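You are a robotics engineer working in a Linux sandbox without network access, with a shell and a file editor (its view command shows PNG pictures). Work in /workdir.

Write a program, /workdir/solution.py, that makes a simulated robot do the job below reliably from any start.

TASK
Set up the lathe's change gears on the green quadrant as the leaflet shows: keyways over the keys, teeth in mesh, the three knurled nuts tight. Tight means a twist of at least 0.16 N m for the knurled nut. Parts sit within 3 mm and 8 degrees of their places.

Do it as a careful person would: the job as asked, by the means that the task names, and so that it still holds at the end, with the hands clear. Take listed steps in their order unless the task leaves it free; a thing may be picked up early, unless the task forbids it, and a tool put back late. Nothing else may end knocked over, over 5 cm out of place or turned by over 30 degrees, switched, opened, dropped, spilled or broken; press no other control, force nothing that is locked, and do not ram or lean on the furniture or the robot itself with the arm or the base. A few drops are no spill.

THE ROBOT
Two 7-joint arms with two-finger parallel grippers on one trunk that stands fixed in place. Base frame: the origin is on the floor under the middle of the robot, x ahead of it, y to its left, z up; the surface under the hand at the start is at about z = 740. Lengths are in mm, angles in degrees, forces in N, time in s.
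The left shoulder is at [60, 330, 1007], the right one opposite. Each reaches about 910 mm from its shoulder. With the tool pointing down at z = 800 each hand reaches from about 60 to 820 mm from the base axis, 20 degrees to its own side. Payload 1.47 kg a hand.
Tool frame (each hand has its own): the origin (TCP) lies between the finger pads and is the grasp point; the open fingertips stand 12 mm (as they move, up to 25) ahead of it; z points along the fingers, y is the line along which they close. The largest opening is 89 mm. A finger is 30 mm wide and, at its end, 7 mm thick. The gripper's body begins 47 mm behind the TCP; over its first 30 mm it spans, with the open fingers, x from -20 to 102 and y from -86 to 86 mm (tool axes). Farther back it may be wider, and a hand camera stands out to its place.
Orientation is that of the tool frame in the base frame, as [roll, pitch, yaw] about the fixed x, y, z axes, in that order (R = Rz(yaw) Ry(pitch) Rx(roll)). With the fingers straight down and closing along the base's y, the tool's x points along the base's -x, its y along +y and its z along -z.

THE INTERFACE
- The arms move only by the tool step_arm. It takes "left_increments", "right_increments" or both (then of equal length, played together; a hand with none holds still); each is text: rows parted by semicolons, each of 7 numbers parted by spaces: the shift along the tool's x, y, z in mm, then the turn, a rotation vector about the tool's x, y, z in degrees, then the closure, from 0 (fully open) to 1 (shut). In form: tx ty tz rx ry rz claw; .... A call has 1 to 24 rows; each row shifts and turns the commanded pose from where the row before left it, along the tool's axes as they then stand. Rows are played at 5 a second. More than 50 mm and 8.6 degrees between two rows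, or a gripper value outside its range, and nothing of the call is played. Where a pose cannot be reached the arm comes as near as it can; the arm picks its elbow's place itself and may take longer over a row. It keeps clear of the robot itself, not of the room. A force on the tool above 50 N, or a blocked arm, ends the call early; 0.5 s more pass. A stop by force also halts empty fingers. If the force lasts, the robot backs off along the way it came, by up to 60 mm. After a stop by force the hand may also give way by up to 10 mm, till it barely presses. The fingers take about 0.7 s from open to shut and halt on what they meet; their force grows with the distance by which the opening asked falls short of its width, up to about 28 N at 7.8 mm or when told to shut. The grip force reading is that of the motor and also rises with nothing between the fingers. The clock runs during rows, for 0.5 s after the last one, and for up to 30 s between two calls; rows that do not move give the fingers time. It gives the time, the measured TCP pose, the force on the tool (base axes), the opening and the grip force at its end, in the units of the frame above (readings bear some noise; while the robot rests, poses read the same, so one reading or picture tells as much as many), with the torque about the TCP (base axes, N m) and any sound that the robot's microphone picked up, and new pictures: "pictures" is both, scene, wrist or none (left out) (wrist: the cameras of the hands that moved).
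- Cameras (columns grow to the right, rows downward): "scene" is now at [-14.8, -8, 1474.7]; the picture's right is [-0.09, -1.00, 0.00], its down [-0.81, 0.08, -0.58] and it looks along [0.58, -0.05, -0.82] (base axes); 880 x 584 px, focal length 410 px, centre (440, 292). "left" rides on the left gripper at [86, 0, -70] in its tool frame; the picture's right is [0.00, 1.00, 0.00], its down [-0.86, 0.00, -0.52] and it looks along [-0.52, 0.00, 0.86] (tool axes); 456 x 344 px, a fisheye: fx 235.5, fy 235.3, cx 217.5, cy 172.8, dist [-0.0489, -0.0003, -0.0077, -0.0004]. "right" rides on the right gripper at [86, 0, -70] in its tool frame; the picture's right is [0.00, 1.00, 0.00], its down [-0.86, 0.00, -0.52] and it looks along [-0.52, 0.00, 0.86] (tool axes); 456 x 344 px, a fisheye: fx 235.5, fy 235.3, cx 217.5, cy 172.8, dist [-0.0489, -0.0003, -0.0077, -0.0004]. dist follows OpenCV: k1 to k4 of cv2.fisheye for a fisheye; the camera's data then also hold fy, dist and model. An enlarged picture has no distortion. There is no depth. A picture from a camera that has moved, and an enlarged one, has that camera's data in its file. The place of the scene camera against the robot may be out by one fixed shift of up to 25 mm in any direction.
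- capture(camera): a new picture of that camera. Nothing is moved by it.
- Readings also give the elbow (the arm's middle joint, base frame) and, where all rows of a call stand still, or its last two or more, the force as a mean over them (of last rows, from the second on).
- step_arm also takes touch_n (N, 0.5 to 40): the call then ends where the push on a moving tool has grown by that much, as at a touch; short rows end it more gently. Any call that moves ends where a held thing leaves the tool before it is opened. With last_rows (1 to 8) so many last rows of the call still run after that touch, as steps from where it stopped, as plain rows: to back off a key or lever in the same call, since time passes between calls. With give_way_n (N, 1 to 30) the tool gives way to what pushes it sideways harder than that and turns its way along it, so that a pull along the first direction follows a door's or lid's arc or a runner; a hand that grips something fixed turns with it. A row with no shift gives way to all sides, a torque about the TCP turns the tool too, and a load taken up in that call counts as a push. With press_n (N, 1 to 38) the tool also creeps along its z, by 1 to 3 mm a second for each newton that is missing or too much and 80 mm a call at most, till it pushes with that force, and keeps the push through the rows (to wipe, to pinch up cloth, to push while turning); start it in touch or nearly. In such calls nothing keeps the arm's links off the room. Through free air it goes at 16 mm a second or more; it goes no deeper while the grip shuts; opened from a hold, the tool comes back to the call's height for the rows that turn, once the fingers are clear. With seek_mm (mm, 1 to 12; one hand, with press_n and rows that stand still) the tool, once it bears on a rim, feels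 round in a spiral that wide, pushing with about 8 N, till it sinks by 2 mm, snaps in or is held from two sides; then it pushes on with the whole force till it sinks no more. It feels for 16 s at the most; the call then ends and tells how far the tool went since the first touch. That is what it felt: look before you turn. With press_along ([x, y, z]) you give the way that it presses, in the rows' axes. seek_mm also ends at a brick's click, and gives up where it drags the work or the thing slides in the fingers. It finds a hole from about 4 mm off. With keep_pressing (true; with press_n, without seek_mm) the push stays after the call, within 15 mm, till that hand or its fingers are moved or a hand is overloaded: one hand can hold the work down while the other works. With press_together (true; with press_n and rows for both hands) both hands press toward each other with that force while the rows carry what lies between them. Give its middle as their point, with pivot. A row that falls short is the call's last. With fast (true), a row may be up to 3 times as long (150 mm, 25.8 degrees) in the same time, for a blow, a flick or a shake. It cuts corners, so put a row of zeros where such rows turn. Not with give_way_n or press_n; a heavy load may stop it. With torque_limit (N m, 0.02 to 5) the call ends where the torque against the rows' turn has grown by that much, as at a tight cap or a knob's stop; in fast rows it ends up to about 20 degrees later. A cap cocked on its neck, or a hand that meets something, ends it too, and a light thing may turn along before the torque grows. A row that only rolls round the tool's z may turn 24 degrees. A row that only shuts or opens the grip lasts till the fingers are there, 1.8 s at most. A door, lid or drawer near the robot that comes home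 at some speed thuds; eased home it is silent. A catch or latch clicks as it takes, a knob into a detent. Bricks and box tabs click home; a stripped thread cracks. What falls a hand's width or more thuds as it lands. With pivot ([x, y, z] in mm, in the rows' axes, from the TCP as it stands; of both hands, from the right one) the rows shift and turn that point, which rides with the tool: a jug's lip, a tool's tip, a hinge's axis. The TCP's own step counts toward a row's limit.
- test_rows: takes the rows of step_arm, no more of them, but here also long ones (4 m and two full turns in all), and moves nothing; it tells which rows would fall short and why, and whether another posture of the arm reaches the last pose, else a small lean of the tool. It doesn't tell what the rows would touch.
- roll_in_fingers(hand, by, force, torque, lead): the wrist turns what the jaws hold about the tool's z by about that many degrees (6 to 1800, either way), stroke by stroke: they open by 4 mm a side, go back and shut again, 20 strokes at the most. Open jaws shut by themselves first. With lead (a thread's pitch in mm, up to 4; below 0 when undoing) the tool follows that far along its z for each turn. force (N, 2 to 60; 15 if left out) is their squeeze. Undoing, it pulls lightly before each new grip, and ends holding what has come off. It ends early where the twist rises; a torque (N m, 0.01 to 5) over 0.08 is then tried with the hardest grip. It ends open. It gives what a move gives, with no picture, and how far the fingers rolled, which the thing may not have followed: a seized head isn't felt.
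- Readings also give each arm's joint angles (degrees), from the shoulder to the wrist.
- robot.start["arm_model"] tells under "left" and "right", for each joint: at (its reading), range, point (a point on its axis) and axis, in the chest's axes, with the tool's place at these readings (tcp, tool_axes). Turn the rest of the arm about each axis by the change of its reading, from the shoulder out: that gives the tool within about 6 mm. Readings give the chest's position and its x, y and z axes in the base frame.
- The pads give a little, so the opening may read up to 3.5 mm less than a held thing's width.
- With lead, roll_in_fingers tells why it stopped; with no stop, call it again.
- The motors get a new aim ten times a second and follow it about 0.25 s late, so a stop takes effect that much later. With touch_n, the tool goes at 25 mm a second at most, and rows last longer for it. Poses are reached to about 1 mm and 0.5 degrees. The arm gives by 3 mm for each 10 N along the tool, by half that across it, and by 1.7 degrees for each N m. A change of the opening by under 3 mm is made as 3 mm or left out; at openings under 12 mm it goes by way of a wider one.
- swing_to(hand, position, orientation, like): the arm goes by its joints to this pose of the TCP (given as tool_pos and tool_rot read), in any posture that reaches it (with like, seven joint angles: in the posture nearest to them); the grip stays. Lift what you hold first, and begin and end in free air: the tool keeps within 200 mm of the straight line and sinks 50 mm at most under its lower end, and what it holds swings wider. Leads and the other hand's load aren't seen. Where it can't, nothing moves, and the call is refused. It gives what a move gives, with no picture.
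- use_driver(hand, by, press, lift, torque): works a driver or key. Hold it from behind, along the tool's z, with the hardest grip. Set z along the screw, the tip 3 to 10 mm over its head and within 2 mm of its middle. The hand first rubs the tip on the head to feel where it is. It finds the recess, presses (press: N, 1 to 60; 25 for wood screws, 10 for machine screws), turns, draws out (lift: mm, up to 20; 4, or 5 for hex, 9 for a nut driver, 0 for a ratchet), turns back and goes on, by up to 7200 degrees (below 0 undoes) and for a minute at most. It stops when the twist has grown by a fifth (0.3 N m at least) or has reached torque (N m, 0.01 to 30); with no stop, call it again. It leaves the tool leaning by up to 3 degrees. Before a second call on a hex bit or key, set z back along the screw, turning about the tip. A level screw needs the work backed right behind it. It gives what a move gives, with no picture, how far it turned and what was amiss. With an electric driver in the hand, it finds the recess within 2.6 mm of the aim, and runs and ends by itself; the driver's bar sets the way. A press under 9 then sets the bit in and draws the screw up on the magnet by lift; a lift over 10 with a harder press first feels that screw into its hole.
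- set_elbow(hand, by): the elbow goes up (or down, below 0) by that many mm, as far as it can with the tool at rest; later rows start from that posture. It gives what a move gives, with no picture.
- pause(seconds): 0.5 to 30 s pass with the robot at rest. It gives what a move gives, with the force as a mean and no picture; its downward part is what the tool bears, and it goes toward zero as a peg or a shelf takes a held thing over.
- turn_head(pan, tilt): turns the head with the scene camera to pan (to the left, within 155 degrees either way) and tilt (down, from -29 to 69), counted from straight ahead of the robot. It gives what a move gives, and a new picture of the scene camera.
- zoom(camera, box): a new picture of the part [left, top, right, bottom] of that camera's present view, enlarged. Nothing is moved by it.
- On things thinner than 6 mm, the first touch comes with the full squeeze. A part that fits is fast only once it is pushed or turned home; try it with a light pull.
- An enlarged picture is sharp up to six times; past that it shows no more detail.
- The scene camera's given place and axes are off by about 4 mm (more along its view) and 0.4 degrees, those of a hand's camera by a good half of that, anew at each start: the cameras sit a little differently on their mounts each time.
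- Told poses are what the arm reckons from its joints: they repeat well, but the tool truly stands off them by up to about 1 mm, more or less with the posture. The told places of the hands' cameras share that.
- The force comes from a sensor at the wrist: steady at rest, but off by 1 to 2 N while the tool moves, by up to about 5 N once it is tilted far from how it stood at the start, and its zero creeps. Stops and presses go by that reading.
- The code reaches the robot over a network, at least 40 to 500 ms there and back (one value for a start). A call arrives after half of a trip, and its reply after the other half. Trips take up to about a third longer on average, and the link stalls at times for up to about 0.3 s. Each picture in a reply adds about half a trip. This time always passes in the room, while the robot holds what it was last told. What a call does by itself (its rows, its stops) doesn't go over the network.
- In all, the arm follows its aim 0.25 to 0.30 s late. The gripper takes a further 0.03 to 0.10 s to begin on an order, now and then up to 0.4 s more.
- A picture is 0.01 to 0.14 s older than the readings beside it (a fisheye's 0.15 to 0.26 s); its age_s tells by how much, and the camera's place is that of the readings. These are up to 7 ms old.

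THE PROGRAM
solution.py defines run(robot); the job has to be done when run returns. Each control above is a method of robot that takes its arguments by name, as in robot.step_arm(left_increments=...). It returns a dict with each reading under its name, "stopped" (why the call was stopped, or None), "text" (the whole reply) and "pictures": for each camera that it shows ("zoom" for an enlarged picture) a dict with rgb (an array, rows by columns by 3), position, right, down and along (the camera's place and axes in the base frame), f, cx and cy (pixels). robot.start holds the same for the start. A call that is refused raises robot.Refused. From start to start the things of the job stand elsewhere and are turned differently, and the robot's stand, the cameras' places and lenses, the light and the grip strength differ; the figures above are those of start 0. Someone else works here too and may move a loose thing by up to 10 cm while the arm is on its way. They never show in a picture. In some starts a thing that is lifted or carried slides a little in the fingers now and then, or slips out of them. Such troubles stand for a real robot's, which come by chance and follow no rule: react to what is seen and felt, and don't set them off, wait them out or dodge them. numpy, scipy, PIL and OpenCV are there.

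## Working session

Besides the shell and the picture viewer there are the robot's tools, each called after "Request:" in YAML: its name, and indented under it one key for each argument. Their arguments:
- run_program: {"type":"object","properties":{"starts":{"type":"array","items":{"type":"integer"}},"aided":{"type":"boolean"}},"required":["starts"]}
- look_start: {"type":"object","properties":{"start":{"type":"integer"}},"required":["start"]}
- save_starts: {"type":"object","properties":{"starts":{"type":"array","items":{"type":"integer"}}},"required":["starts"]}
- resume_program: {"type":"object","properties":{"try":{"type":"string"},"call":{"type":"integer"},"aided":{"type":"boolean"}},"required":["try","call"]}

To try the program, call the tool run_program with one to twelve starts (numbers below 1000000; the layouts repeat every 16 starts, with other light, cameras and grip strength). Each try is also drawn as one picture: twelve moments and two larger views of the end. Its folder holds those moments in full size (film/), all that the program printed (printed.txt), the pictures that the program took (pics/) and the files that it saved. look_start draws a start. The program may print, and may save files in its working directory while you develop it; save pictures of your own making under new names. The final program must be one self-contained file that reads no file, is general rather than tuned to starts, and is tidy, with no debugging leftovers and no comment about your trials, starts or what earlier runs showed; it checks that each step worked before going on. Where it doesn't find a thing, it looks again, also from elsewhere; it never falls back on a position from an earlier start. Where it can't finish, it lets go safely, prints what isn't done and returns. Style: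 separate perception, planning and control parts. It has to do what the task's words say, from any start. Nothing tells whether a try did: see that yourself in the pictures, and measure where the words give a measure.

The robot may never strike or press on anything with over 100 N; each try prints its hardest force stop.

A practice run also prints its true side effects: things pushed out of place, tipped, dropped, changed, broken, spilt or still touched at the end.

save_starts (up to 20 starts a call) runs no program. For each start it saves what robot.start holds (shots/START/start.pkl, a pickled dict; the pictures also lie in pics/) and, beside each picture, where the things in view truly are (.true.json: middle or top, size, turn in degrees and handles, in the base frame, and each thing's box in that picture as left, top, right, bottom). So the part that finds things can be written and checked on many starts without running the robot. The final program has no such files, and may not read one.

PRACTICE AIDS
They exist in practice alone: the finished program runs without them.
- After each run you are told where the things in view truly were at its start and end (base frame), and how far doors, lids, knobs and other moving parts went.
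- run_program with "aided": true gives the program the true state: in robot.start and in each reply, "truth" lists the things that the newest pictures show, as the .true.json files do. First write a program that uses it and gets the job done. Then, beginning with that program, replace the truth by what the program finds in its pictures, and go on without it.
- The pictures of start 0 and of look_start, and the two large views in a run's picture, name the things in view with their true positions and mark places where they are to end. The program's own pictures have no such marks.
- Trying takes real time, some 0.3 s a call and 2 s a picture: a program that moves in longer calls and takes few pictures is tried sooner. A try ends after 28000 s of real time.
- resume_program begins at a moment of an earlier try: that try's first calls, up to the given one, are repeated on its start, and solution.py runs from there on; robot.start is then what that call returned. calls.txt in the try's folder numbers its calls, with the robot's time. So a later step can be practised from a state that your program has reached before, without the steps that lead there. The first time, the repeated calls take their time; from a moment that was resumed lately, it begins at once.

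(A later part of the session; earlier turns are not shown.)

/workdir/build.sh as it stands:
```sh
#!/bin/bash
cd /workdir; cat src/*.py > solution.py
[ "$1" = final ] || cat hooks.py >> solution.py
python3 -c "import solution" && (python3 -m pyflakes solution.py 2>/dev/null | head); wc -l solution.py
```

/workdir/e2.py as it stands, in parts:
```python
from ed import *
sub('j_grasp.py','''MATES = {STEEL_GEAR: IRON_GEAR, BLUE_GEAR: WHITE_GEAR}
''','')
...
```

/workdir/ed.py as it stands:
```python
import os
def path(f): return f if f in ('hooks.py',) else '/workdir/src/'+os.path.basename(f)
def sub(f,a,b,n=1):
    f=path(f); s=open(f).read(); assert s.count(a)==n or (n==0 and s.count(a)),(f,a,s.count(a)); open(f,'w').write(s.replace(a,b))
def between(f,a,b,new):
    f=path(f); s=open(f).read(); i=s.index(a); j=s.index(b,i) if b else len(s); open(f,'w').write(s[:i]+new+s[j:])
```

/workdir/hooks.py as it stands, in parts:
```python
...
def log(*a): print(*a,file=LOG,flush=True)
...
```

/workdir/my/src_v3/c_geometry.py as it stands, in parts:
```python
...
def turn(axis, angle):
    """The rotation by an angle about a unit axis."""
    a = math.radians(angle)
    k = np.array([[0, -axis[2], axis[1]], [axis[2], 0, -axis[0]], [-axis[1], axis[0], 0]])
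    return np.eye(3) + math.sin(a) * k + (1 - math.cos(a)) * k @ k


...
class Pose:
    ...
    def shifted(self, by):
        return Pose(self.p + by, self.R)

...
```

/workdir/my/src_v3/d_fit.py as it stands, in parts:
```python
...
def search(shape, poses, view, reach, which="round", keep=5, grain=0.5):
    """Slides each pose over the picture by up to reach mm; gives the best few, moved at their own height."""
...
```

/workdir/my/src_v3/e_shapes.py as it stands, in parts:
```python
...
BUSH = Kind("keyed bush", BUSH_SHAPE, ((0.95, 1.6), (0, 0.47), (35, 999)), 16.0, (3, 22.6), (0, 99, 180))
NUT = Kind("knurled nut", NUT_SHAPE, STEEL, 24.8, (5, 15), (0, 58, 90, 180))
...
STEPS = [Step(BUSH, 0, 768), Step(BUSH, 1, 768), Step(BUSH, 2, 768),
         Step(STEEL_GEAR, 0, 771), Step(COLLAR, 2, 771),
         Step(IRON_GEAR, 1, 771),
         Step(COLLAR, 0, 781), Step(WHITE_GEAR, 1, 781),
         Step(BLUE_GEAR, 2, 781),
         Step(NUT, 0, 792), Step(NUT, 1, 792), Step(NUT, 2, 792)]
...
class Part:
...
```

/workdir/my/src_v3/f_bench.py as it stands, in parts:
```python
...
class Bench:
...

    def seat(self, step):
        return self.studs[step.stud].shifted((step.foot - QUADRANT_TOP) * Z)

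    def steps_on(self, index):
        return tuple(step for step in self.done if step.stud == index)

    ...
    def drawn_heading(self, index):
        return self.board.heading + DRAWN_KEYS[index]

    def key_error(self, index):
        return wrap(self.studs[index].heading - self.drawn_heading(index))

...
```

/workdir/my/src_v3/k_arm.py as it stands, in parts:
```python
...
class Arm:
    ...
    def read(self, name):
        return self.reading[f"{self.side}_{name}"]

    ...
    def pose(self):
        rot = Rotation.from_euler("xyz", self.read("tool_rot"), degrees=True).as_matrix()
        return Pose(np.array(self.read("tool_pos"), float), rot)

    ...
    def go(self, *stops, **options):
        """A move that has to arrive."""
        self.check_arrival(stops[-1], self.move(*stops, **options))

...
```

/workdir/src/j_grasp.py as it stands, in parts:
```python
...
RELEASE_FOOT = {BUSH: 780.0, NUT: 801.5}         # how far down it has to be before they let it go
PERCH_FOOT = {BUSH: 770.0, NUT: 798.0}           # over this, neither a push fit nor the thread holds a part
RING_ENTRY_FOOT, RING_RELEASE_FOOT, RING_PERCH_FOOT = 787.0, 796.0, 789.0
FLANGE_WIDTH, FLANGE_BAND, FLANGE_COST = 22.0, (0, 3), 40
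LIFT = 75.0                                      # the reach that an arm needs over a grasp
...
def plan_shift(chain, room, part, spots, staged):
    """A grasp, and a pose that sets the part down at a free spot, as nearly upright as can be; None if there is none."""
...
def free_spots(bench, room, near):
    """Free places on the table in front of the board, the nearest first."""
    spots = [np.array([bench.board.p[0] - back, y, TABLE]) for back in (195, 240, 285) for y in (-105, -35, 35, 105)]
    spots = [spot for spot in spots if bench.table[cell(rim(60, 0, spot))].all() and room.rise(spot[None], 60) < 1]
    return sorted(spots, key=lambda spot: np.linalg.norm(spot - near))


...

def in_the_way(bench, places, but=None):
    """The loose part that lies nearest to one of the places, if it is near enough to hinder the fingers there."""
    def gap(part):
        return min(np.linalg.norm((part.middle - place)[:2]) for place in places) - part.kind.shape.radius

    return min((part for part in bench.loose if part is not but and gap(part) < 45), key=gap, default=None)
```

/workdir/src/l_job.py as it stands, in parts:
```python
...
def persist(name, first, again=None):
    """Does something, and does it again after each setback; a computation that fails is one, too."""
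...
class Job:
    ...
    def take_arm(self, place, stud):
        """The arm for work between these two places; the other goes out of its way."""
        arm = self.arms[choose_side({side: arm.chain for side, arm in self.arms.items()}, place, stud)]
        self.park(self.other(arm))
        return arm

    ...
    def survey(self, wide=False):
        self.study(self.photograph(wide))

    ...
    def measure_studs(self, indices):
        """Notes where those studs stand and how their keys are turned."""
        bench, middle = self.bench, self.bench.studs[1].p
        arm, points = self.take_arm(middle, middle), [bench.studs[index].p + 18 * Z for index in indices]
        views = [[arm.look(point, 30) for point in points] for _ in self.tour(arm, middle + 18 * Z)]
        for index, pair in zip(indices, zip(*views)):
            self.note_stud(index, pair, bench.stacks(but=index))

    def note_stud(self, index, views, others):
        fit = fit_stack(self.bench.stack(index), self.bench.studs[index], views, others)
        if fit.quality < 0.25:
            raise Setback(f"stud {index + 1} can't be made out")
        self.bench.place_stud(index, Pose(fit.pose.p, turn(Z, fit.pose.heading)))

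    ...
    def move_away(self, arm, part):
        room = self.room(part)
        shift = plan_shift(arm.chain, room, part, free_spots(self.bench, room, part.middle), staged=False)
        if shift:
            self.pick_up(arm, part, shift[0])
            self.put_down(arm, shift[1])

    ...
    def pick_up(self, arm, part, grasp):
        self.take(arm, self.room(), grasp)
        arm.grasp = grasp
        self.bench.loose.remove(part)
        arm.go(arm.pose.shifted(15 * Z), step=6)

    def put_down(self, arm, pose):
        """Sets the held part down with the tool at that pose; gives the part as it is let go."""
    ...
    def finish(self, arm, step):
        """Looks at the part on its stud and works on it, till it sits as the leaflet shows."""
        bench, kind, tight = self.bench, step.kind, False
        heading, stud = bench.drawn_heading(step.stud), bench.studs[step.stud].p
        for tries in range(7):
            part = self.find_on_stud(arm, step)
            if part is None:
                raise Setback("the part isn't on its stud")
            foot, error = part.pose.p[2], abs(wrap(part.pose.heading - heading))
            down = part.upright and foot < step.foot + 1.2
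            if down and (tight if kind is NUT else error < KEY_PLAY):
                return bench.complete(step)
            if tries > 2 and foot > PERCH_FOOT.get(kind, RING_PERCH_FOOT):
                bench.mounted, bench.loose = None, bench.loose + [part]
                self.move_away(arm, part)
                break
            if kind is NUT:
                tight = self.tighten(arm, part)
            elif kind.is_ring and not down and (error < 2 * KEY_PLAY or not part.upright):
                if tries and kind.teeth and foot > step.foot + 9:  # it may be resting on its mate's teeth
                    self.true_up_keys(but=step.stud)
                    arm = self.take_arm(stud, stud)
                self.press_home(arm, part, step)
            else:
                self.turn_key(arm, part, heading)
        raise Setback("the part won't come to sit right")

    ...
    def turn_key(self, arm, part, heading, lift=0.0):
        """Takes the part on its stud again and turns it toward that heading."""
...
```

```bash
cd /workdir && ./build.sh && grep -n "def plan_turn\|def make_room\|def move_away\|def choose_key_turn\|gone_astray" solution.py && ls runs/025_start45/state*.pkl && grep -m1 "STEP 6" runs/025_start45/log.txt && echo '{"run":"025_start45","step":6,"last":6}' > cfg.json && cat cfg.json
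```

```text
2133 solution.py
1366:def plan_turn(chain, room, part, heading):
1377:def choose_key_turn(bench, indices):
1804:    def make_room(self, places, but=None):
1812:    def move_away(self, arm, part):
1974:            gone_astray = arm.press(force) or arm.pose.tilt < 177
1975:            if gone_astray or arm.pose.p[2] - fingertip(opening) - thickness < step.foot + 0.7:
runs/025_start45/state0.pkl
runs/025_start45/state1.pkl
runs/025_start45/state2.pkl
runs/025_start45/state3.pkl
runs/025_start45/state4.pkl
runs/025_start45/state5.pkl
runs/025_start45/state6.pkl
STEP 6 collar on stud 1 call 503
{"run":"025_start45","step":6,"last":6}
```

Request:
resume_program:
  try: "025_start45"
  call: 503
  aided: true

```text
start 45: the program ran to its end; ended at 1187 s after 108 calls; force stops 0; side effects: none; picture: runs/026_start45/film.png
truly, at the start (base frame, mm): keyed bush middle [523.0, 220.0, 752.0], turned -110.0 degrees; keyed bush middle [528.0, 128.0, 752.0], turned -11.0 degrees; keyed bush middle [542.0, 30.0, 749.0], turned -100.0 degrees; small steel gear middle [710.0, -145.0, 766.0], turned -90.0 degrees; large iron gear middle [705.0, 185.0, 766.0], turned -90.0 degrees; white nylon gear middle [710.0, 95.0, 766.0], turned -90.0 degrees; blue nylon gear middle [705.0, -225.0, 766.0], turned -90.0 degrees; spacer collar middle [727.0, 15.0, 766.0], turned -90.0 degrees; spacer collar middle [727.0, -55.0, 766.0], turned -90.0 degrees; knurled nut middle [529.0, -181.0, 747.0], turned 123.0 degrees; knurled nut middle [779.0, -104.0, 752.0], turned 100.0 degrees; knurled nut middle [579.0, -301.0, 747.0], turned 174.0 degrees; orange t-shirt middle [634.0, -422.0, 777.0], its own corners (two of the hem, then the upper outer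 ends) [[562.0, -421.0, 741.0], [633.0, -408.0, 742.0], [686.0, -511.0, 741.0], [585.0, -348.0, 742.0]], the middle of its top edge [723.0, -433.0, 745.0], 18% lying open; gear quadrant middle [640.0, -20.0, 777.0], turned -90.0 degrees; change gears kit board middle [665.0, -20.0, 752.0], turned -90.0 degrees
truly, at the end (base frame, mm): keyed bush middle [640.0, -65.0, 780.0], turned -81.0 degrees; keyed bush middle [639.0, -20.0, 780.0], turned -91.0 degrees; keyed bush middle [640.0, 23.0, 780.0], turned -91.0 degrees; small steel gear middle [639.0, 23.0, 776.0], turned -89.0 degrees; large iron gear middle [640.0, -20.0, 776.0], turned -91.0 degrees; white nylon gear middle [710.0, 95.0, 766.0], turned -90.0 degrees; blue nylon gear middle [705.0, -225.0, 766.0], turned -90.0 degrees; spacer collar middle [640.0, 24.0, 786.0], turned -89.0 degrees; spacer collar middle [640.0, -64.0, 776.0], turned -80.0 degrees; knurled nut middle [529.0, -181.0, 747.0], turned 123.0 degrees; knurled nut middle [579.0, -301.0, 747.0], turned 174.0 degrees; gear quadrant middle [640.0, -20.0, 777.0], turned -90.0 degrees; change gears kit board middle [665.0, -20.0, 752.0], turned -90.0 degrees; gear train leaflet middle [927.0, -14.0, 873.0], turned -86.0 degrees; orange t-shirt middle [634.0, -422.0, 777.0], its own corners (two of the hem, then the upper outer ends) [[562.0, -421.0, 741.0], [633.0, -408.0, 742.0], [686.0, -511.0, 741.0], [585.0, -348.0, 742.0]], the middle of its top edge [723.0, -433.0, 745.0], 18% lying open
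```

```bash
cd /workdir && grep -v " sw " runs/026_start45/log.txt | head -30 | cut -c1-170
```

```text
    #6 1000 l 1r [ 430.3  369.8 1059.6] h289.8 t0.2 F [0.0, -0.6, -0.1] Mz -0.01 w 88.7 el 193 j7 -99   
  survey 1.6s board [665.  -20.3 754. ] h180.2 t0.0 knurled n [ 530 -182  747] t1 s0.66 | knurled n [ 580 -302  747] t1 s0.65 | collar [728  15 766] t3 s0.61 | 20-tooth  
STEP 6 collar on stud 1 call 13
  stack 1.0s f001_stack [640.2  23.  767.6] h203.9 t0.0 d [ 0.2 -0.   0. ] q0.54  TRUE d[ 0.2 -0.  -0.4] h203 t0
  stack 1.1s f002_stack [640.  -20.3 767.6] h179.6 t0.0 d [-0.3 -0.1  0. ] q0.52  TRUE d[ 1.  -0.3 -0.4] h179 t0
  stack 1.0s f003_stack [640.3 -64.6 767.6] h190.2 t0.0 d [0.2 0.  0. ] q0.57  TRUE d[ 0.3  0.4 -0.4] h189 t0
    #28 1033 r 1r [ 430.1 -369.5 1059.8] h70.1 t0.1 F [0.4, -0.6, 0.1] Mz 0.0 w 88.3 el -194 j7 -99   
  plan_mount 0.4s ('[639.1  26.8 793.9] h283.9 t0.0', array([ 4. ,  0. , 18.2]), 3.5, 2)
    #29 1035 l 1r [ 430.3  369.8 1059.6] h289.8 t0.2 F [0.0, -0.4, 0.2] Mz -0.01 w 42.8 el 193 j7 -99   
    #33 1042 l 7r{'touch_n': 5.0} [639.3  26.9 794. ] h283.9 t0.3 F [0.3, -0.2, 0.1] Mz 0.0 w 42.8 el 160 j7 -62   
    #34 1044 l 1r [639.1  26.7 794.1] h283.9 t0.3 F [-0.3, 0.0, -0.3] Mz -0.02 w 35.1 el 160 j7 -62   
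    #35 1047 l 8r [640.7  26.7 805.5] h260.2 t0.2 F [-0.6, 0.0, -0.6] Mz -0.01 w 35.1 el 171 j7 -83   
    #36 1049 l 6r{'touch_n': 3} [640.6  26.7 794.4] h260.2 t0.3 F [-0.4, -0.1, -0.3] Mz -0.01 w 35.1 el 169 j7 -83   
    #37 1052 l 12r{'press_n': 6, 'give_way_n': 1} [640.6  26.9 794.3] h260.2 t0.4 F [0.0, -0.5, 5.1] Mz -0.01 w 35.1 el 171 j7 -83   
    #38 1055 l 12r{'press_n': 1, 'give_way_n': 1} [640.2  26.9 794.5] h260.2 t0.3 F [0.0, -0.2, -0.6] Mz -0.01 w 35.1 el 170 j7 -83   
    #39 1056 l 1r [640.2  26.9 794.4] h260.2 t0.3 F [-0.2, 0.0, 0.0] Mz -0.01 w 43.1 el 170 j7 -83   
    #40 1058 l 4r [639.9  27.  813.7] h260.2 t0.3 F [-0.7, -0.6, -0.3] Mz 0.0 w 43.1 el 174 j7 -83   
    #41 1060 l 4r [639.8  27.  831.9] h260.2 t0.3 F [0.0, -0.1, -0.1] Mz -0.02 w 43.1 el 177 j7 -82   
    #45 1067 l 1r [ 429.8  369.6 1059.9] h289.8 t0.0 F [-0.6, -0.1, 0.2] Mz -0.01 w 88.7 el 205 j7 -97   
  WATCH keyed bush stud 1 203 -> 179 z780 #49
  WATCH small steel gear stud 1 205 -> 181 z776 #49
  stack 1.0s f004_stack [640.4  23.2 767.6] h180.5 t0.0 d [ 0.3  0.3 -0. ] q0.55  TRUE d[ 0.4  0.2 -0.4] h179 t0
  stack 1.1s f005_stack [640.4 -20.2 767.6] h179.1 t0.0 d [-0.1 -0.2 -0. ] q0.55  TRUE d[ 0.4 -0.2 -0.4] h179 t0
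  stack 1.0s f006_stack [640.5 -64.4 767.6] h190.1 t0.0 d [ 0.   0.1 -0. ] q0.55  TRUE d[ 0.5  0.6 -0.4] h189 t0
  inspect 1.2s collar [727.7  15.  766. ] f007_insp [725.9  15.  761.2] h180.0 t0.4 q0.58 TRUE d[-1.1 -0.   0.2] h180 t0
  plan_mount 0.2s None
  plan_shift 2.2s ('[723.5  15.  788.8] h0.0 t6.0', array([ 0. ,  0. , 22.8]), 25.0, 4.5, 4, '[467.6  35.  767.7] h0.0 t6.0', 'tilt 0')
    #67 1108 l 1r [743.4 -43.1 851.2] h200.0 t24.0 F [0.1, 0.2, -0.1] Mz -0.02 w 34.0 el 155 j7 -125   
    #70 1116 l 7r{'touch_n': 5.0} [723.1  15.1 788.1] h0.3 t5.8 F [-0.2, -0.4, 0.1] Mz -0.01 w 34.0 el 177 j7 19   
    #71 1117 l 1r [723.1  15.1 788.2] h0.3 t5.8 F [-0.3, -0.3, -0.1] Mz -0.01 w 25.3 el 177 j7 19   
```

```bash
cd /workdir && cat > probe2.py <<'EOF'
def main(job):
    job.survey()
    def spoil(index,by,blind):
        b=job.bench; job.measure_studs([index]); st=b.steps_on(index)[-1]; part=Part(st.kind,b.seat(st))
        job.turn_key(job.take_arm(part.middle,part.middle),part,b.drawn_heading(index)+by); job.measure_studs([index]); log('SPOILED',index,b.key_error(index))
        def skip(but=None): del job.true_up_keys
        job.true_up_keys=skip
        if blind:
            def note(i,v,o):
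                del job.note_stud; job.note_stud(i,v,o); b.studs[i]=Pose(b.studs[i].p,turn(Z,b.drawn_heading(i)))
            job.note_stud=note; b.studs[index]=Pose(b.studs[index].p,turn(Z,b.drawn_heading(index)))
    for k,step in list(enumerate(STEPS))[3:9]:
        if k==3: spoil(0,22,True)
        if k==5: spoil(0,11,False)
        if k==8: spoil(2,-22,True)
        persist(step,partial(job.do,step),partial(job.do_again,step))
main(job)
EOF
grep -m1 "STEP 3" runs/025_start32/log.txt; echo '{"run":"025_start32","step":3,"code":"probe2.py"}' > cfg.json
```

```text
STEP 3 16-tooth steel gear on stud 1 call 144
```

Request:
resume_program:
  try: "025_start32"
  call: 144
  aided: true

```text
start 32: the program ran to its end; ended at 1809 s after 804 calls; force stops 3, the hardest at 50 N; side effects: none; picture: runs/027_start32/film.png
truly, at the start (base frame, mm): keyed bush middle [438.0, 228.0, 752.0], turned 135.0 degrees; keyed bush middle [452.0, 145.0, 752.0], turned -102.0 degrees; keyed bush middle [432.0, -101.0, 752.0], turned 70.0 degrees; small steel gear middle [610.0, -145.0, 766.0], turned -90.0 degrees; large iron gear middle [605.0, 185.0, 766.0], turned -90.0 degrees; white nylon gear middle [610.0, 95.0, 766.0], turned -90.0 degrees; blue nylon gear middle [605.0, -225.0, 766.0], turned -90.0 degrees; spacer collar middle [627.0, 15.0, 766.0], turned -90.0 degrees; spacer collar middle [627.0, -55.0, 766.0], turned -90.0 degrees; knurled nut middle [474.0, -218.0, 761.0], turned -35.0 degrees; knurled nut middle [633.0, -98.0, 761.0], turned 9.0 degrees; knurled nut middle [554.0, -288.0, 747.0], turned -103.0 degrees; gear quadrant middle [540.0, -20.0, 777.0], turned -90.0 degrees; change gears kit board middle [565.0, -20.0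, 752.0], turned -90.0 degrees; orange t-shirt middle [534.0, -422.0, 777.0], its own corners (two of the hem, then the upper outer ends) [[462.0, -421.0, 741.0], [533.0, -408.0, 742.0], [586.0, -511.0, 741.0], [485.0, -348.0, 742.0]], the middle of its top edge [623.0, -433.0, 745.0], 18% lying open; gear train leaflet middle [792.0, -15.0, 873.0], turned -93.0 degrees
truly, at the end (base frame, mm): keyed bush middle [540.0, -64.0, 780.0], turned -80.0 degrees; keyed bush middle [541.0, 23.0, 780.0], turned -87.0 degrees; keyed bush middle [540.0, -20.0, 780.0], turned -93.0 degrees; small steel gear middle [541.0, 23.0, 776.0], turned -87.0 degrees; large iron gear middle [541.0, -20.0, 776.0], turned -93.0 degrees; white nylon gear middle [541.0, -20.0, 786.0], turned -91.0 degrees; blue nylon gear middle [540.0, -65.0, 786.0], turned -82.0 degrees; spacer collar middle [540.0, 23.0, 786.0], turned -87.0 degrees; spacer collar middle [540.0, -64.0, 776.0], turned -80.0 degrees; knurled nut middle [474.0, -218.0, 761.0], turned -35.0 degrees; knurled nut middle [633.0, -98.0, 761.0], turned 9.0 degrees; knurled nut middle [554.0, -288.0, 747.0], turned -103.0 degrees; gear quadrant middle [540.0, -20.0, 777.0], turned -90.0 degrees; change gears kit board middle [565.0, -20.0, 752.0], turned -90.0 degrees; gear train leaflet middle [792.0, -15.0, 873.0], turned -93.0 degrees; orange t-shirt middle [534.0, -422.0, 777.0], its own corners (two of the hem, then the upper outer ends) [[462.0, -421.0, 741.0], [533.0, -408.0, 742.0], [586.0, -511.0, 741.0], [485.0, -348.0, 742.0]], the middle of its top edge [623.0, -433.0, 745.0], 18% lying open
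27-tooth iron gear on stud 2: the part won't come to sit right
24-tooth blue gear on stud 3: the part won't come to sit right
```

```bash
cd /workdir && grep -E "STEP|SPOILED|SETBACK|on_stud|WATCH|press_n': (20|28|33|38)|torque_limit|plan_shift" runs/027_start32/log.txt | sed -E "s/ el -?[0-9]+ j7 -?[0-9]+//; s/, 'give_way_n': 1//" | cut -c1-135 | awk '/STEP 5/{p=1} /STEP 6/{p=0} NR<22||p' | head -100
```

```text
    #31 333 l 5r{'torque_limit': 0.3} [540.3  23.6 800.3] h202.2 t0.1 F [0.0, -0.9, 0.3] Mz 0.0 w 15.9   
  WATCH keyed bush stud 1 180 -> 199 z780 #43
SPOILED 0 19.041940037643826
STEP 3 16-tooth steel gear on stud 1 call 46
  on_stud 0.8s f006_on [539.2  23.5 790.8] h180.4 t0.7 q0.67 TRUE d[ 0.2  0.5 -0.2] h181 t0
    #81 430 r 12r{'press_n': 20} [540.   23.6 824.9] h179.9 t0.2 F [-0.9, -1.0, 20.8] Mz 0.01 w 19.1   
    #82 433 r 12r{'press_n': 28} [540.3  24.8 824.2] h181.0 t0.6 F [-0.1, 0.6, 27.9] Mz 0.03 w 20.3   
    #83 436 r 12r{'press_n': 33} [540.3  24.8 824.1] h181.1 t0.6 F [-0.3, 0.6, 32.2] Mz 0.09 w 20.9   
    #84 438 r 12r{'press_n': 38} [540.2  23.1 819.2] h181.6 t1.3 F [-2.4, -2.0, 5.5] Mz 0.01 w 21.2   stopped in row 6 (right hand): th
  WATCH keyed bush stud 1 199 -> 188 z780 #90
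  WATCH small steel gear stud 1 181 -> 188 z792 #90
  on_stud 0.9s f007_on [540.4  24.2 787.4] h187.5 t6.0 q0.75 TRUE d[0.4 0.7 0.4] h188 t6
    #99 468 r 3r{'torque_limit': 0.3} [540.2  23.3 810.8] h269.7 t0.2 F [-2.9, -3.8, 2.7] Mz 0.02 w 36.0   
  WATCH keyed bush stud 1 188 -> 180 z780 #106
  WATCH small steel gear stud 1 188 -> 180 z792 #106
  on_stud 0.9s f008_on [540.3  23.6 786.9] h179.6 t6.3 q0.74 TRUE d[ 0.2  0.1 -0.2] h180 t7
    #127 520 l 12r{'press_n': 20} [540.9  23.5 818. ] h180.2 t0.3 F [-1.1, -0.2, 19.5] Mz 0.0 w 22.3   
    #128 523 l 12r{'press_n': 28} [540.8  23.1 805.3] h180.2 t0.1 F [-0.2, -0.5, 26.6] Mz -0.01 w 22.9   
  WATCH keyed bush stud 1 180 -> 177 z780 #134
  WATCH small steel gear stud 1 180 -> 177 z776 #134
  on_stud 1.0s f011_on [539.5  21.9 770.9] h176.4 t0.5 q0.54 TRUE d[-0.5 -1.  -0.1] h177 t0
STEP 5 27-tooth iron gear on stud 2 call 246
  on_stud 1.2s f026_on [539.2 -21.3 789.9] h179.9 t0.6 q0.60 TRUE d[ 0.1 -1.3 -0.1] h180 t0
    #284 816 l 12r{'press_n': 20} [539.9 -21.6 819.4] h180.1 t0.8 F [-0.3, 0.1, 18.5] Mz 0.0 w 22.3   
    #285 820 l 12r{'press_n': 28} [539.9 -19.2 813. ] h180.4 t1.3 F [1.4, 0.0, 26.2] Mz -0.01 w 20.3   
    #286 823 l 12r{'press_n': 33} [539.8 -19.7 812.3] h180.2 t2.6 F [0.2, -1.6, 33.0] Mz -0.02 w 20.9   
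    #287 827 l 12r{'press_n': 38} [539.7 -19.5 812.1] h180.2 t2.5 F [1.0, -3.0, 38.0] Mz 0.0 w 21.2   
    #288 830 l 12r{'press_n': 38} [539.6 -19.4 812.1] h180.1 t2.5 F [1.1, -3.2, 38.0] Mz -0.02 w 21.2   
    #289 833 l 12r{'press_n': 38} [539.6 -19.4 812. ] h180.1 t2.5 F [1.1, -3.1, 38.0] Mz -0.02 w 21.2   
  on_stud 1.1s f027_on [539.4 -20.6 777.1] h179.7 t5.1 q0.58 TRUE d[-0.6 -1.1 -0.9] h180 t5
    #303 858 l 12r{'press_n': 20} [539.7 -20.  813.3] h180.1 t1.9 F [0.4, -4.1, 19.6] Mz 0.03 w 19.1   
    #304 860 l 12r{'press_n': 28} [539.9 -20.3 813.6] h180.2 t2.4 F [-0.6, -0.7, 2.1] Mz 0.0 w 22.0   stopped in row 2 (left hand): the
  on_stud 1.0s f028_on [539.3 -20.9 777.7] h179.2 t5.0 q0.56 TRUE d[-0.8 -1.3 -0.3] h179 t5
    #317 882 l 12r{'press_n': 20} [538.8 -20.  812.5] h180.0 t3.3 F [-0.4, -1.3, 20.7] Mz 0.11 w 20.0   
  on_stud 1.0s f029_on [539.3 -20.8 777.9] h179.8 t5.2 q0.58 TRUE d[-0.7 -1.2 -0.1] h180 t5
    #331 907 l 12r{'press_n': 20} [539.6 -18.5 812.1] h180.2 t2.6 F [-0.2, -2.1, 19.1] Mz -0.06 w 23.2   
    #332 910 l 12r{'press_n': 28} [539.4 -21.5 812.2] h180.4 t4.8 F [0.7, -3.9, 27.5] Mz 0.15 w 18.0   
  on_stud 1.2s f030_on [539.1 -20.9 777.4] h180.1 t5.1 q0.57 TRUE d[-0.9 -1.4 -0.6] h180 t5
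    #346 934 l 12r{'press_n': 20} [539.4 -18.4 812.1] h180.5 t2.3 F [-0.6, -0.9, 19.7] Mz 0.0 w 23.5   
    #347 937 l 12r{'press_n': 28} [539.6 -19.8 812.2] h180.6 t3.9 F [-0.9, -1.2, 28.7] Mz 0.01 w 22.9   
  on_stud 1.2s f031_on [539.4 -20.6 777.6] h181.0 t5.1 q0.58 TRUE d[-0.6 -1.1 -0.4] h181 t5
    #361 963 l 12r{'press_n': 20} [540.  -20.5 813.2] h180.0 t2.2 F [0.4, -2.3, 20.9] Mz 0.0 w 17.7   
    #362 967 l 12r{'press_n': 28} [539.7 -21.4 812.3] h180.1 t4.7 F [0.4, -2.7, 27.6] Mz 0.05 w 17.7   
  WATCH keyed bush stud 2 180 -> 182 z780 #368
  WATCH large iron gear stud 2 180 -> 182 z783 #368
  on_stud 1.3s f032_on [539.6 -20.8 777.2] h181.5 t5.1 q0.57 TRUE d[-0.4 -1.3 -0.8] h182 t5
    #376 994 l 12r{'press_n': 20} [540.  -20.2 812.6] h180.3 t2.6 F [-1.2, -2.3, 19.9] Mz 0.04 w 20.9   
    #377 995 l 12r{'press_n': 28} [539.5 -20.6 813. ] h180.3 t3.0 F [-1.0, -0.3, 2.3] Mz -0.01 w 22.3   stopped in row 1 (left hand): t
SETBACK the part won't come to sit right < persist persist g do do finish
  on_stud 1.2s f033_on [540.3 -19.1 777.5] h181.1 t5.3 q0.56 TRUE d[0.3 0.5 0.5] h181 t6
  on_stud 1.2s f034_on [540.4 -19.1 777.4] h181.1 t5.4 q0.57 TRUE d[0.4 0.4 0.3] h181 t6
    #408 1043 r 12r{'press_n': 20} [541.2 -18.  812.5] h180.2 t3.2 F [1.1, 0.0, 17.8] Mz 0.0 w 23.2   
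  on_stud 1.0s f035_on [540.3 -19.  777. ] h181.9 t5.5 q0.57 TRUE d[ 0.3  0.5 -0. ] h182 t5
    #422 1069 r 12r{'press_n': 20} [541.3 -18.8 812.8] h180.3 t3.0 F [-2.2, -3.7, 22.4] Mz 0.2 w 20.9   
  on_stud 1.1s f036_on [540.1 -19.1 777.3] h182.0 t5.3 q0.56 TRUE d[0.2 0.4 0.3] h182 t6
    #436 1094 r 12r{'press_n': 20} [540.8 -18.3 812.1] h180.3 t3.5 F [0.3, -0.9, 19.0] Mz 0.13 w 23.5   
  WATCH keyed bush stud 2 182 -> 184 z780 #442
  WATCH large iron gear stud 2 182 -> 184 z782 #442
  on_stud 1.1s f037_on [540.1 -19.2 777.1] h184.0 t4.1 q0.57 TRUE d[0.2 0.5 0.1] h184 t4
    #450 1119 r 12r{'press_n': 20} [540.7 -18.6 811.1] h180.3 t0.4 F [0.4, -0.1, 19.8] Mz 0.02 w 18.0   
    #451 1122 r 12r{'press_n': 28} [540.8 -18.7 805.9] h180.3 t0.1 F [0.1, 0.3, 28.4] Mz 0.01 w 18.3   
  WATCH keyed bush stud 1 190 -> 195 z780 #457
  WATCH small steel gear stud 1 190 -> 195 z776 #457
  on_stud 1.1s f038_on [540.4 -19.6 770.7] h184.3 t0.3 q0.55 TRUE d[ 0.4  0.5 -0.3] h184 t0
    #467 1152 r 3r{'torque_limit': 0.3} [540.3 -19.7 790.9] h270.2 t0.4 F [-0.5, -1.9, -0.8] Mz 0.01 w 58.0   
  WATCH keyed bush stud 1 195 -> 199 z780 #475
  WATCH keyed bush stud 2 184 -> 181 z780 #475
  WATCH small steel gear stud 1 195 -> 199 z776 #475
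  WATCH large iron gear stud 2 184 -> 181 z776 #475
  on_stud 1.2s f039_on [540.3 -19.7 771. ] h180.4 t0.4 q0.56 TRUE d[ 0.3  0.3 -0. ] h181 t0
```

```bash
cd /workdir && python3 -c "
from ed import *
sub('l_job.py','foot > step.foot + 9:','foot > step.foot + 5:')" && ./build.sh && awk '/STEP 8/{p=1} p' runs/027_start32/log.txt | grep -E "STEP|SPOILED|SETBACK|on_stud|WATCH|press_n': (20|28|33|38)|torque_limit|plan_shift|inspect" | sed -E "s/ el -?[0-9]+ j7 -?[0-9]+//; s/, 'give_way_n': 1//" | cut -c1-125 | head -50
```

```text
2133 solution.py
STEP 8 24-tooth blue gear on stud 3 call 624
  inspect 1.8s 24-tooth blue gear [ 606.1 -226.3  766. ] f059_insp [ 605.5 -225.   760.9] h179.8 t0.4 q0.47 TRUE d[ 0.5 -0.  
  inspect 5.1s 24-tooth blue gear [540.7 -63.8 792. ] f062_insp [540.6 -63.6 787.9] h188.6 t26.3 q0.61 TRUE d[ 0.1 -0.2  0.3]
  on_stud 6.1s f063_on [540.6 -63.6 787.9] h188.6 t26.3 q0.61 TRUE d[ 0.1 -0.2  0.3] h186 t26
    #659 1512 r 12r{'press_n': 20} [539.9 -64.5 825. ] h165.2 t1.5 F [-2.3, -1.8, 22.1] Mz 0.02 w 20.3   
    #660 1514 r 12r{'press_n': 28} [539.5 -60.2 823. ] h165.5 t1.9 F [-0.2, 1.7, 1.5] Mz 0.0 w 22.9   stopped in row 5 (right
  WATCH keyed bush stud 2 181 -> 179 z780 #665
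  WATCH large iron gear stud 2 181 -> 179 z776 #665
  WATCH white nylon gear stud 2 180 -> 178 z786 #665
  WATCH blue nylon gear stud 3 186 -> 192 z793 #665
  WATCH spacer collar stud 3 165 -> 167 z776 #665
  inspect 4.7s 24-tooth blue gear [540.7 -63.8 792. ] f064_insp [540.8 -64.  788. ] h192.9 t19.7 q0.64 TRUE d[ 0.4  0.4 -0.3]
  on_stud 5.5s f065_on [540.8 -64.  788. ] h192.9 t19.7 q0.64 TRUE d[ 0.4  0.4 -0.3] h192 t20
    #673 1541 r 12r{'press_n': 20} [540.7 -63.7 825.5] h165.3 t1.7 F [0.8, 1.0, 19.2] Mz 0.01 w 20.3   
    #674 1544 r 12r{'press_n': 28} [541.6 -63.9 825.2] h165.3 t3.4 F [3.4, 0.9, 26.5] Mz 0.01 w 20.9   
  WATCH keyed bush stud 3 166 -> 168 z780 #680
  WATCH white nylon gear stud 2 178 -> 175 z786 #680
  WATCH blue nylon gear stud 3 192 -> 194 z793 #680
  inspect 5.3s 24-tooth blue gear [540.7 -63.8 792. ] f066_insp [540.5 -64.1 787.4] h195.7 t20.0 q0.63 TRUE d[ 1.1  0.4 -0.9]
  on_stud 6.3s f067_on [540.5 -64.1 787.4] h195.7 t20.0 q0.63 TRUE d[ 1.1  0.4 -0.9] h194 t20
    #688 1576 r 12r{'press_n': 20} [539.8 -62.7 825.7] h165.2 t1.4 F [1.1, 1.4, 19.2] Mz 0.01 w 22.3   
    #689 1580 r 12r{'press_n': 28} [540.8 -63.4 825.3] h165.3 t3.2 F [1.1, 1.2, 28.6] Mz 0.03 w 22.9   
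  inspect 5.4s 24-tooth blue gear [540.7 -63.8 792. ] f068_insp [540.  -64.4 787.7] h194.6 t20.0 q0.56 TRUE d[ 0.6  0.2 -0.6]
  on_stud 6.4s f069_on [540.  -64.4 787.7] h194.6 t20.0 q0.56 TRUE d[ 0.6  0.2 -0.6] h193 t20
    #703 1609 r 12r{'press_n': 20} [540.5 -62.9 825. ] h165.3 t1.6 F [-0.1, 1.3, 21.0] Mz 0.01 w 22.9   
    #704 1612 r 12r{'press_n': 28} [540.8 -64.5 825.1] h165.2 t3.4 F [2.9, 0.5, 28.3] Mz -0.04 w 19.1   
  WATCH keyed bush stud 2 179 -> 177 z780 #710
  WATCH large iron gear stud 2 179 -> 177 z776 #710
  WATCH spacer collar stud 3 167 -> 169 z776 #710
  inspect 5.2s 24-tooth blue gear [540.7 -63.8 792. ] f070_insp [540.5 -64.5 787.7] h196.6 t20.4 q0.55 TRUE d[ 0.2  0.3 -0.6]
  on_stud 6.2s f071_on [540.5 -64.5 787.7] h196.6 t20.4 q0.55 TRUE d[ 0.2  0.3 -0.6] h195 t20
    #718 1640 r 12r{'press_n': 20} [540.1 -63.9 824.5] h165.3 t1.9 F [1.3, 2.0, 17.8] Mz 0.04 w 24.9   
    #719 1644 r 12r{'press_n': 28} [541.5 -63.2 824.6] h165.1 t3.7 F [3.6, 1.8, 26.9] Mz 0.0 w 20.3   
  WATCH white nylon gear stud 2 175 -> 173 z786 #725
  WATCH spacer collar stud 1 181 -> 183 z786 #725
  inspect 5.3s 24-tooth blue gear [540.7 -63.8 792. ] f072_insp [540.1 -64.5 787.7] h194.9 t20.1 q0.64 TRUE d[ 0.8  0.3 -0.6]
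  on_stud 6.3s f073_on [540.1 -64.5 787.7] h194.9 t20.1 q0.64 TRUE d[ 0.8  0.3 -0.6] h194 t20
    #733 1672 r 12r{'press_n': 20} [539.5 -63.6 826. ] h165.2 t0.4 F [-0.3, 1.6, 0.4] Mz 0.01 w 22.0   stopped in row 5 (righ
  WATCH keyed bush stud 3 168 -> 170 z780 #738
  WATCH keyed bush stud 1 181 -> 183 z780 #738
  WATCH small steel gear stud 1 181 -> 183 z776 #738
  inspect 5.1s 24-tooth blue gear [540.7 -63.8 792. ] f074_insp [541.1 -64.3 787.9] h195.5 t19.8 q0.62 TRUE d[ 0.7  0.3 -0.4]
  on_stud 6.1s f075_on [541.1 -64.3 787.9] h195.5 t19.8 q0.62 TRUE d[ 0.7  0.3 -0.4] h194 t20
    #746 1697 r 12r{'press_n': 20} [540.8 -64.  825.1] h165.0 t1.1 F [1.0, 1.1, 19.0] Mz 0.02 w 22.9   
    #747 1701 r 12r{'press_n': 28} [541.1 -65.  825.2] h165.1 t3.1 F [2.5, 0.7, 27.2] Mz -0.03 w 18.8   
SETBACK the part won't come to sit right < persist persist g do do finish
  WATCH keyed bush stud 3 170 -> 177 z780 #755
  WATCH blue nylon gear stud 3 194 -> 192 z792 #755
  WATCH spacer collar stud 3 169 -> 177 z776 #755
  inspect 4.7s 24-tooth blue gear [540.7 -63.8 792. ] f076_insp [540.5 -64.4 787. ] h193.2 t22.4 q0.63 TRUE d[ 0.4 -0.4 -0.3]
```

```bash
cd /workdir && cat > e3.py <<'EOF'
from ed import *
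sub('j_grasp.py','''PERCH_FOOT = {BUSH: 770.0, NUT: 798.0}           # over this, neither a push fit nor the thread holds a part
RING_ENTRY_FOOT, RING_RELEASE_FOOT, RING_PERCH_FOOT = 787.0, 796.0, 789.0
''','''PERCH_FOOT = {BUSH: 770.0, NUT: 798.0}           # how far down it is before a push fit or the thread holds it
RING_ENTRY_FOOT, RING_RELEASE_FOOT, RING_PERCH_FOOT = 787.0, 796.0, 789.0
''')
sub('j_grasp.py','''def in_the_way(''','''def is_perched(part):
    """Whether the part sits so high or so aslant on its stud that it can be lifted off alone."""
    return part.pose.tilt > 10 or part.pose.p[2] > PERCH_FOOT.get(part.kind, RING_PERCH_FOOT)


def in_the_way(''')
sub('l_job.py','''            if tries > 2 and foot > PERCH_FOOT.get(kind, RING_PERCH_FOOT):
                bench.mounted, bench.loose = None, bench.loose + [part]
                self.move_away(arm, part)
                break
''','''            if tries > 1 and is_perched(part) and self.take_off(arm, part):
                break
''')
sub('l_job.py','''    def move_away(self, arm, part):
        room = self.room(part)
        shift = plan_shift(arm.chain, room, part, free_spots(self.bench, room, part.middle), staged=False)
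        if shift:
            self.pick_up(arm, part, shift[0])
            self.put_down(arm, shift[1])
''','''    def move_away(self, arm, part):
        """Sets a part down at a free place; tells whether there was a way to."""
        room = self.room(part)
        shift = plan_shift(arm.chain, room, part, free_spots(self.bench, room, part.middle), staged=False)
        if shift:
            self.pick_up(arm, part, shift[0])
            self.put_down(arm, shift[1])
        return shift is not None
''')
sub('l_job.py','self.take_off(arm, part)','self.move_away(arm, part)')
sub('l_job.py','''        self.bench.loose.remove(part)
        arm.go(arm.pose.shifted(15 * Z), step=6)''','''        self.bench.remove(part)
        arm.go(arm.pose.shifted(15 * Z), step=6)''')
sub('f_bench.py','''    def seat(self, step):''','''    def remove(self, part):
        """Notes that a loose part, or the mounted one, has been picked up."""
        if part is self.mounted:
            self.mounted = None
        else:
            self.loose.remove(part)

    def seat(self, step):''')
EOF
python3 e3.py && ./build.sh && sed -i 's/\[3:9\]/[5:9]/' probe2.py && grep -m1 "STEP 5" runs/025_start32/log.txt && echo '{"run":"025_start32","step":5,"code":"probe2.py"}' > cfg.json
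```

```text
2145 solution.py
STEP 5 27-tooth iron gear on stud 2 call 277
```

Request:
resume_program:
  try: "025_start32"
  call: 277
  aided: true

```text
start 32: the program ran to its end; ended at 1128 s after 327 calls; force stops 0; side effects: none; picture: runs/028_start32/film.png
truly, at the start (base frame, mm): keyed bush middle [438.0, 228.0, 752.0], turned 135.0 degrees; keyed bush middle [452.0, 145.0, 752.0], turned -102.0 degrees; keyed bush middle [432.0, -101.0, 752.0], turned 70.0 degrees; small steel gear middle [610.0, -145.0, 766.0], turned -90.0 degrees; large iron gear middle [605.0, 185.0, 766.0], turned -90.0 degrees; white nylon gear middle [610.0, 95.0, 766.0], turned -90.0 degrees; blue nylon gear middle [605.0, -225.0, 766.0], turned -90.0 degrees; spacer collar middle [627.0, 15.0, 766.0], turned -90.0 degrees; spacer collar middle [627.0, -55.0, 766.0], turned -90.0 degrees; knurled nut middle [474.0, -218.0, 761.0], turned -35.0 degrees; knurled nut middle [633.0, -98.0, 761.0], turned 9.0 degrees; knurled nut middle [554.0, -288.0, 747.0], turned -103.0 degrees; gear quadrant middle [540.0, -20.0, 777.0], turned -90.0 degrees; change gears kit board middle [565.0, -20.0, 752.0], turned -90.0 degrees; orange t-shirt middle [534.0, -422.0, 777.0], its own corners (two of the hem, then the upper outer ends) [[462.0, -421.0, 741.0], [533.0, -408.0, 742.0], [586.0, -511.0, 741.0], [485.0, -348.0, 742.0]], the middle of its top edge [623.0, -433.0, 745.0], 18% lying open; gear train leaflet middle [792.0, -15.0, 873.0], turned -93.0 degrees
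truly, at the end (base frame, mm): keyed bush middle [539.0, -64.0, 780.0], turned -84.0 degrees; keyed bush middle [539.0, 24.0, 780.0], turned -89.0 degrees; keyed bush middle [540.0, -19.0, 780.0], turned -90.0 degrees; small steel gear middle [539.0, 24.0, 776.0], turned -88.0 degrees; large iron gear middle [540.0, -20.0, 776.0], turned -91.0 degrees; white nylon gear middle [539.0, -19.0, 786.0], turned -88.0 degrees; blue nylon gear middle [539.0, -64.0, 786.0], turned -82.0 degrees; spacer collar middle [539.0, 24.0, 786.0], turned -88.0 degrees; spacer collar middle [539.0, -64.0, 776.0], turned -84.0 degrees; knurled nut middle [474.0, -218.0, 761.0], turned -35.0 degrees; knurled nut middle [633.0, -98.0, 761.0], turned 9.0 degrees; knurled nut middle [554.0, -288.0, 747.0], turned -103.0 degrees; gear quadrant middle [540.0, -20.0, 777.0], turned -90.0 degrees; change gears kit board middle [565.0, -20.0, 752.0], turned -90.0 degrees; gear train leaflet middle [792.0, -15.0, 873.0], turned -93.0 degrees; orange t-shirt middle [534.0, -422.0, 777.0], its own corners (two of the hem, then the upper outer ends) [[462.0, -421.0, 741.0], [533.0, -408.0, 742.0], [586.0, -511.0, 741.0], [485.0, -348.0, 742.0]], the middle of its top edge [623.0, -433.0, 745.0], 18% lying open
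```

```bash
cd /workdir && grep -E "STEP|SPOILED|SETBACK|on_stud|WATCH|press_n': (20|28|33|38)|torque_limit|plan_shift" runs/028_start32/log.txt | sed -E "s/ el -?[0-9]+ j7 -?[0-9]+//; s/, 'give_way_n': 1//" | cut -c1-118 | grep -v "WATCH.*\(gear\|collar\)" | head -44
```

```text
    #29 577 l 4r{'torque_limit': 0.3} [539.6  23.8 794.4] h281.4 t0.2 F [-0.4, -0.4, 0.5] Mz 0.0 w 36.0   
  WATCH keyed bush stud 1 181 -> 191 z780 #41
SPOILED 0 11.162124964256748
STEP 5 27-tooth iron gear on stud 2 call 44
  on_stud 1.3s f006_on [539.2 -22.2 790.1] h179.3 t0.1 q0.59 TRUE d[-0.8 -1.2  0.1] h180 t0
    #82 681 l 12r{'press_n': 20} [540.4 -22.  818.6] h180.1 t0.0 F [0.1, 0.5, 18.7] Mz 0.0 w 22.0   
    #83 684 l 12r{'press_n': 28} [540.5 -22.1 814.4] h180.1 t0.7 F [1.0, -0.9, 26.3] Mz -0.01 w 22.9   
    #84 688 l 12r{'press_n': 33} [540.3 -19.6 811.7] h180.1 t3.0 F [0.7, -1.6, 32.2] Mz 0.02 w 21.2   
  on_stud 1.2s f007_on [539.1 -21.  777.5] h179.7 t4.9 q0.54 TRUE d[-0.9 -1.4  0.5] h180 t5
    #117 741 l 4r{'torque_limit': 0.3} [539.3  23.6 794.2] h260.0 t0.2 F [-0.5, -2.5, 1.1] Mz 0.01 w 35.1   
  WATCH keyed bush stud 1 191 -> 180 z780 #129
    #139 781 r 12r{'press_n': 20} [539.3 -18.7 811.4] h180.0 t0.8 F [-1.4, -0.6, 21.1] Mz 0.02 w 22.9   
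    #140 785 r 12r{'press_n': 28} [539.5 -19.4 805.6] h179.9 t0.6 F [0.2, -0.9, 27.4] Mz 0.02 w 22.9   
  on_stud 1.1s f012_on [540.2 -19.7 770.9] h177.8 t0.2 q0.60 TRUE d[ 0.2  0.4 -0.1] h178 t0
STEP 6 collar on stud 1 call 149
  on_stud 0.9s f019_on [539.1  22.1 781.5] h182.2 t0.8 q0.61 TRUE d[ 0.1 -1.9  0.5] h182 t2
STEP 7 20-tooth white gear on stud 2 call 191
  on_stud 1.0s f026_on [538.6 -21.4 781.1] h178.0 t0.4 q0.67 TRUE d[-0.4 -1.4  0.1] h178 t0
    #255 975 r 5r{'torque_limit': 0.3} [539.  -68.1 798.1] h255.8 t0.2 F [0.1, -0.3, -0.7] Mz 0.0 w 25.2   
  WATCH keyed bush stud 3 188 -> 165 z780 #262
SPOILED 2 -22.579145652432544
STEP 8 24-tooth blue gear on stud 3 call 265
  on_stud 1.2s f032_on [538.8 -63.6 790.3] h187.1 t1.0 q0.66 TRUE d[ 0.7  0.4 -0.7] h187 t1
    #300 1072 r 12r{'press_n': 20} [539.6 -64.1 824.8] h164.8 t0.0 F [-1.6, -1.2, 20.9] Mz -0.03 w 18.8   
    #301 1075 r 12r{'press_n': 28} [539.4 -64.6 824.6] h164.8 t0.4 F [0.3, 0.0, 27.9] Mz 0.01 w 19.7   
    #302 1078 r 12r{'press_n': 33} [539.3 -64.9 824.7] h164.8 t0.7 F [1.6, 0.7, 31.7] Mz 0.0 w 20.3   
    #303 1080 r 12r{'press_n': 38} [539.6 -62.4 819.7] h164.7 t1.6 F [0.5, 0.7, 0.9] Mz 0.01 w 23.5   stopped in row 7
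  WATCH keyed bush stud 3 165 -> 182 z780 #308
  on_stud 1.1s f033_on [539.6 -64.1 781.4] h183.4 t0.4 q0.65 TRUE d[ 0.7 -0.1  0.4] h184 t0
    #317 1107 r 3r{'torque_limit': 0.3} [539.4 -64.2 802.6] h277.5 t0.4 F [-0.2, 0.6, -0.6] Mz 0.01 w 51.9   
  WATCH keyed bush stud 3 182 -> 186 z780 #324
  on_stud 1.1s f034_on [539.6 -64.2 780.9] h187.6 t0.2 q0.65 TRUE d[ 0.6 -0.2 -0.1] h188 t0
```

```bash
cd /workdir && echo '{}' > cfg.json && ./build.sh && cat > brief.py <<'EOF'
import sys,glob,re
for d in sorted(glob.glob('runs/%s_start*'%sys.argv[1])):
    L=open(d+'/log.txt').read().split('\n'); out=[]; step=''
    for l in L:
        if l.startswith('STEP'): step='s'+l.split()[1]
        elif l.startswith(('SETBACK','EXC')): out.append(step+':'+l[8:60].split(' <')[0]+'<'+' '.join(l.split('<')[-1].split()[-3:]))
        elif 'passed its limit' in l or 'blocked' in l: out.append(step+':STOP'+l.split()[0])
        elif 'WATCH keyed bush' in l:
            a,b=map(int,re.search(r'(\d+) -> (\d+)',l).groups())
            if abs(a-b)>6: out.append(step+':spin'+l.split()[4]+' %d>%d'%(a,b))
    print(d[5:],L[-2][:16],' | '.join(out))
EOF
python3 brief.py 025 | cut -c1-260
```

```text
2145 solution.py
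025_start32 END real 3026s 
025_start33 END real 2724s s3:STOP#176
025_start34 END real 3449s s1:the fingers didn't get hold of the part<bring pick_up take
025_start35 END real 3217s 
025_start38 END real 3282s s5:the part slipped out of the fingers<come_over swing call | s5:spin1 180>173 | s5:the fingers have no room to turn the part<do true_up_keys turn_key | s5:spin1 173>180
025_start41 END real 3192s 
025_start42 END real 3200s s1:the part slipped out of the fingers<move play call
025_start43 END real 3011s s3:STOP#176
025_start45 END real 1997s s0:the part slipped out of the fingers<move play call | s0:the fingers didn't get hold of the part<bring pick_up take | s0:the part slipped out of the fingers<move play call | s5:spin1 180>203 | s6:the fingers have no room to turn th
025_start46 END real 3280s s11:the part slipped out of the fingers<move play call
```

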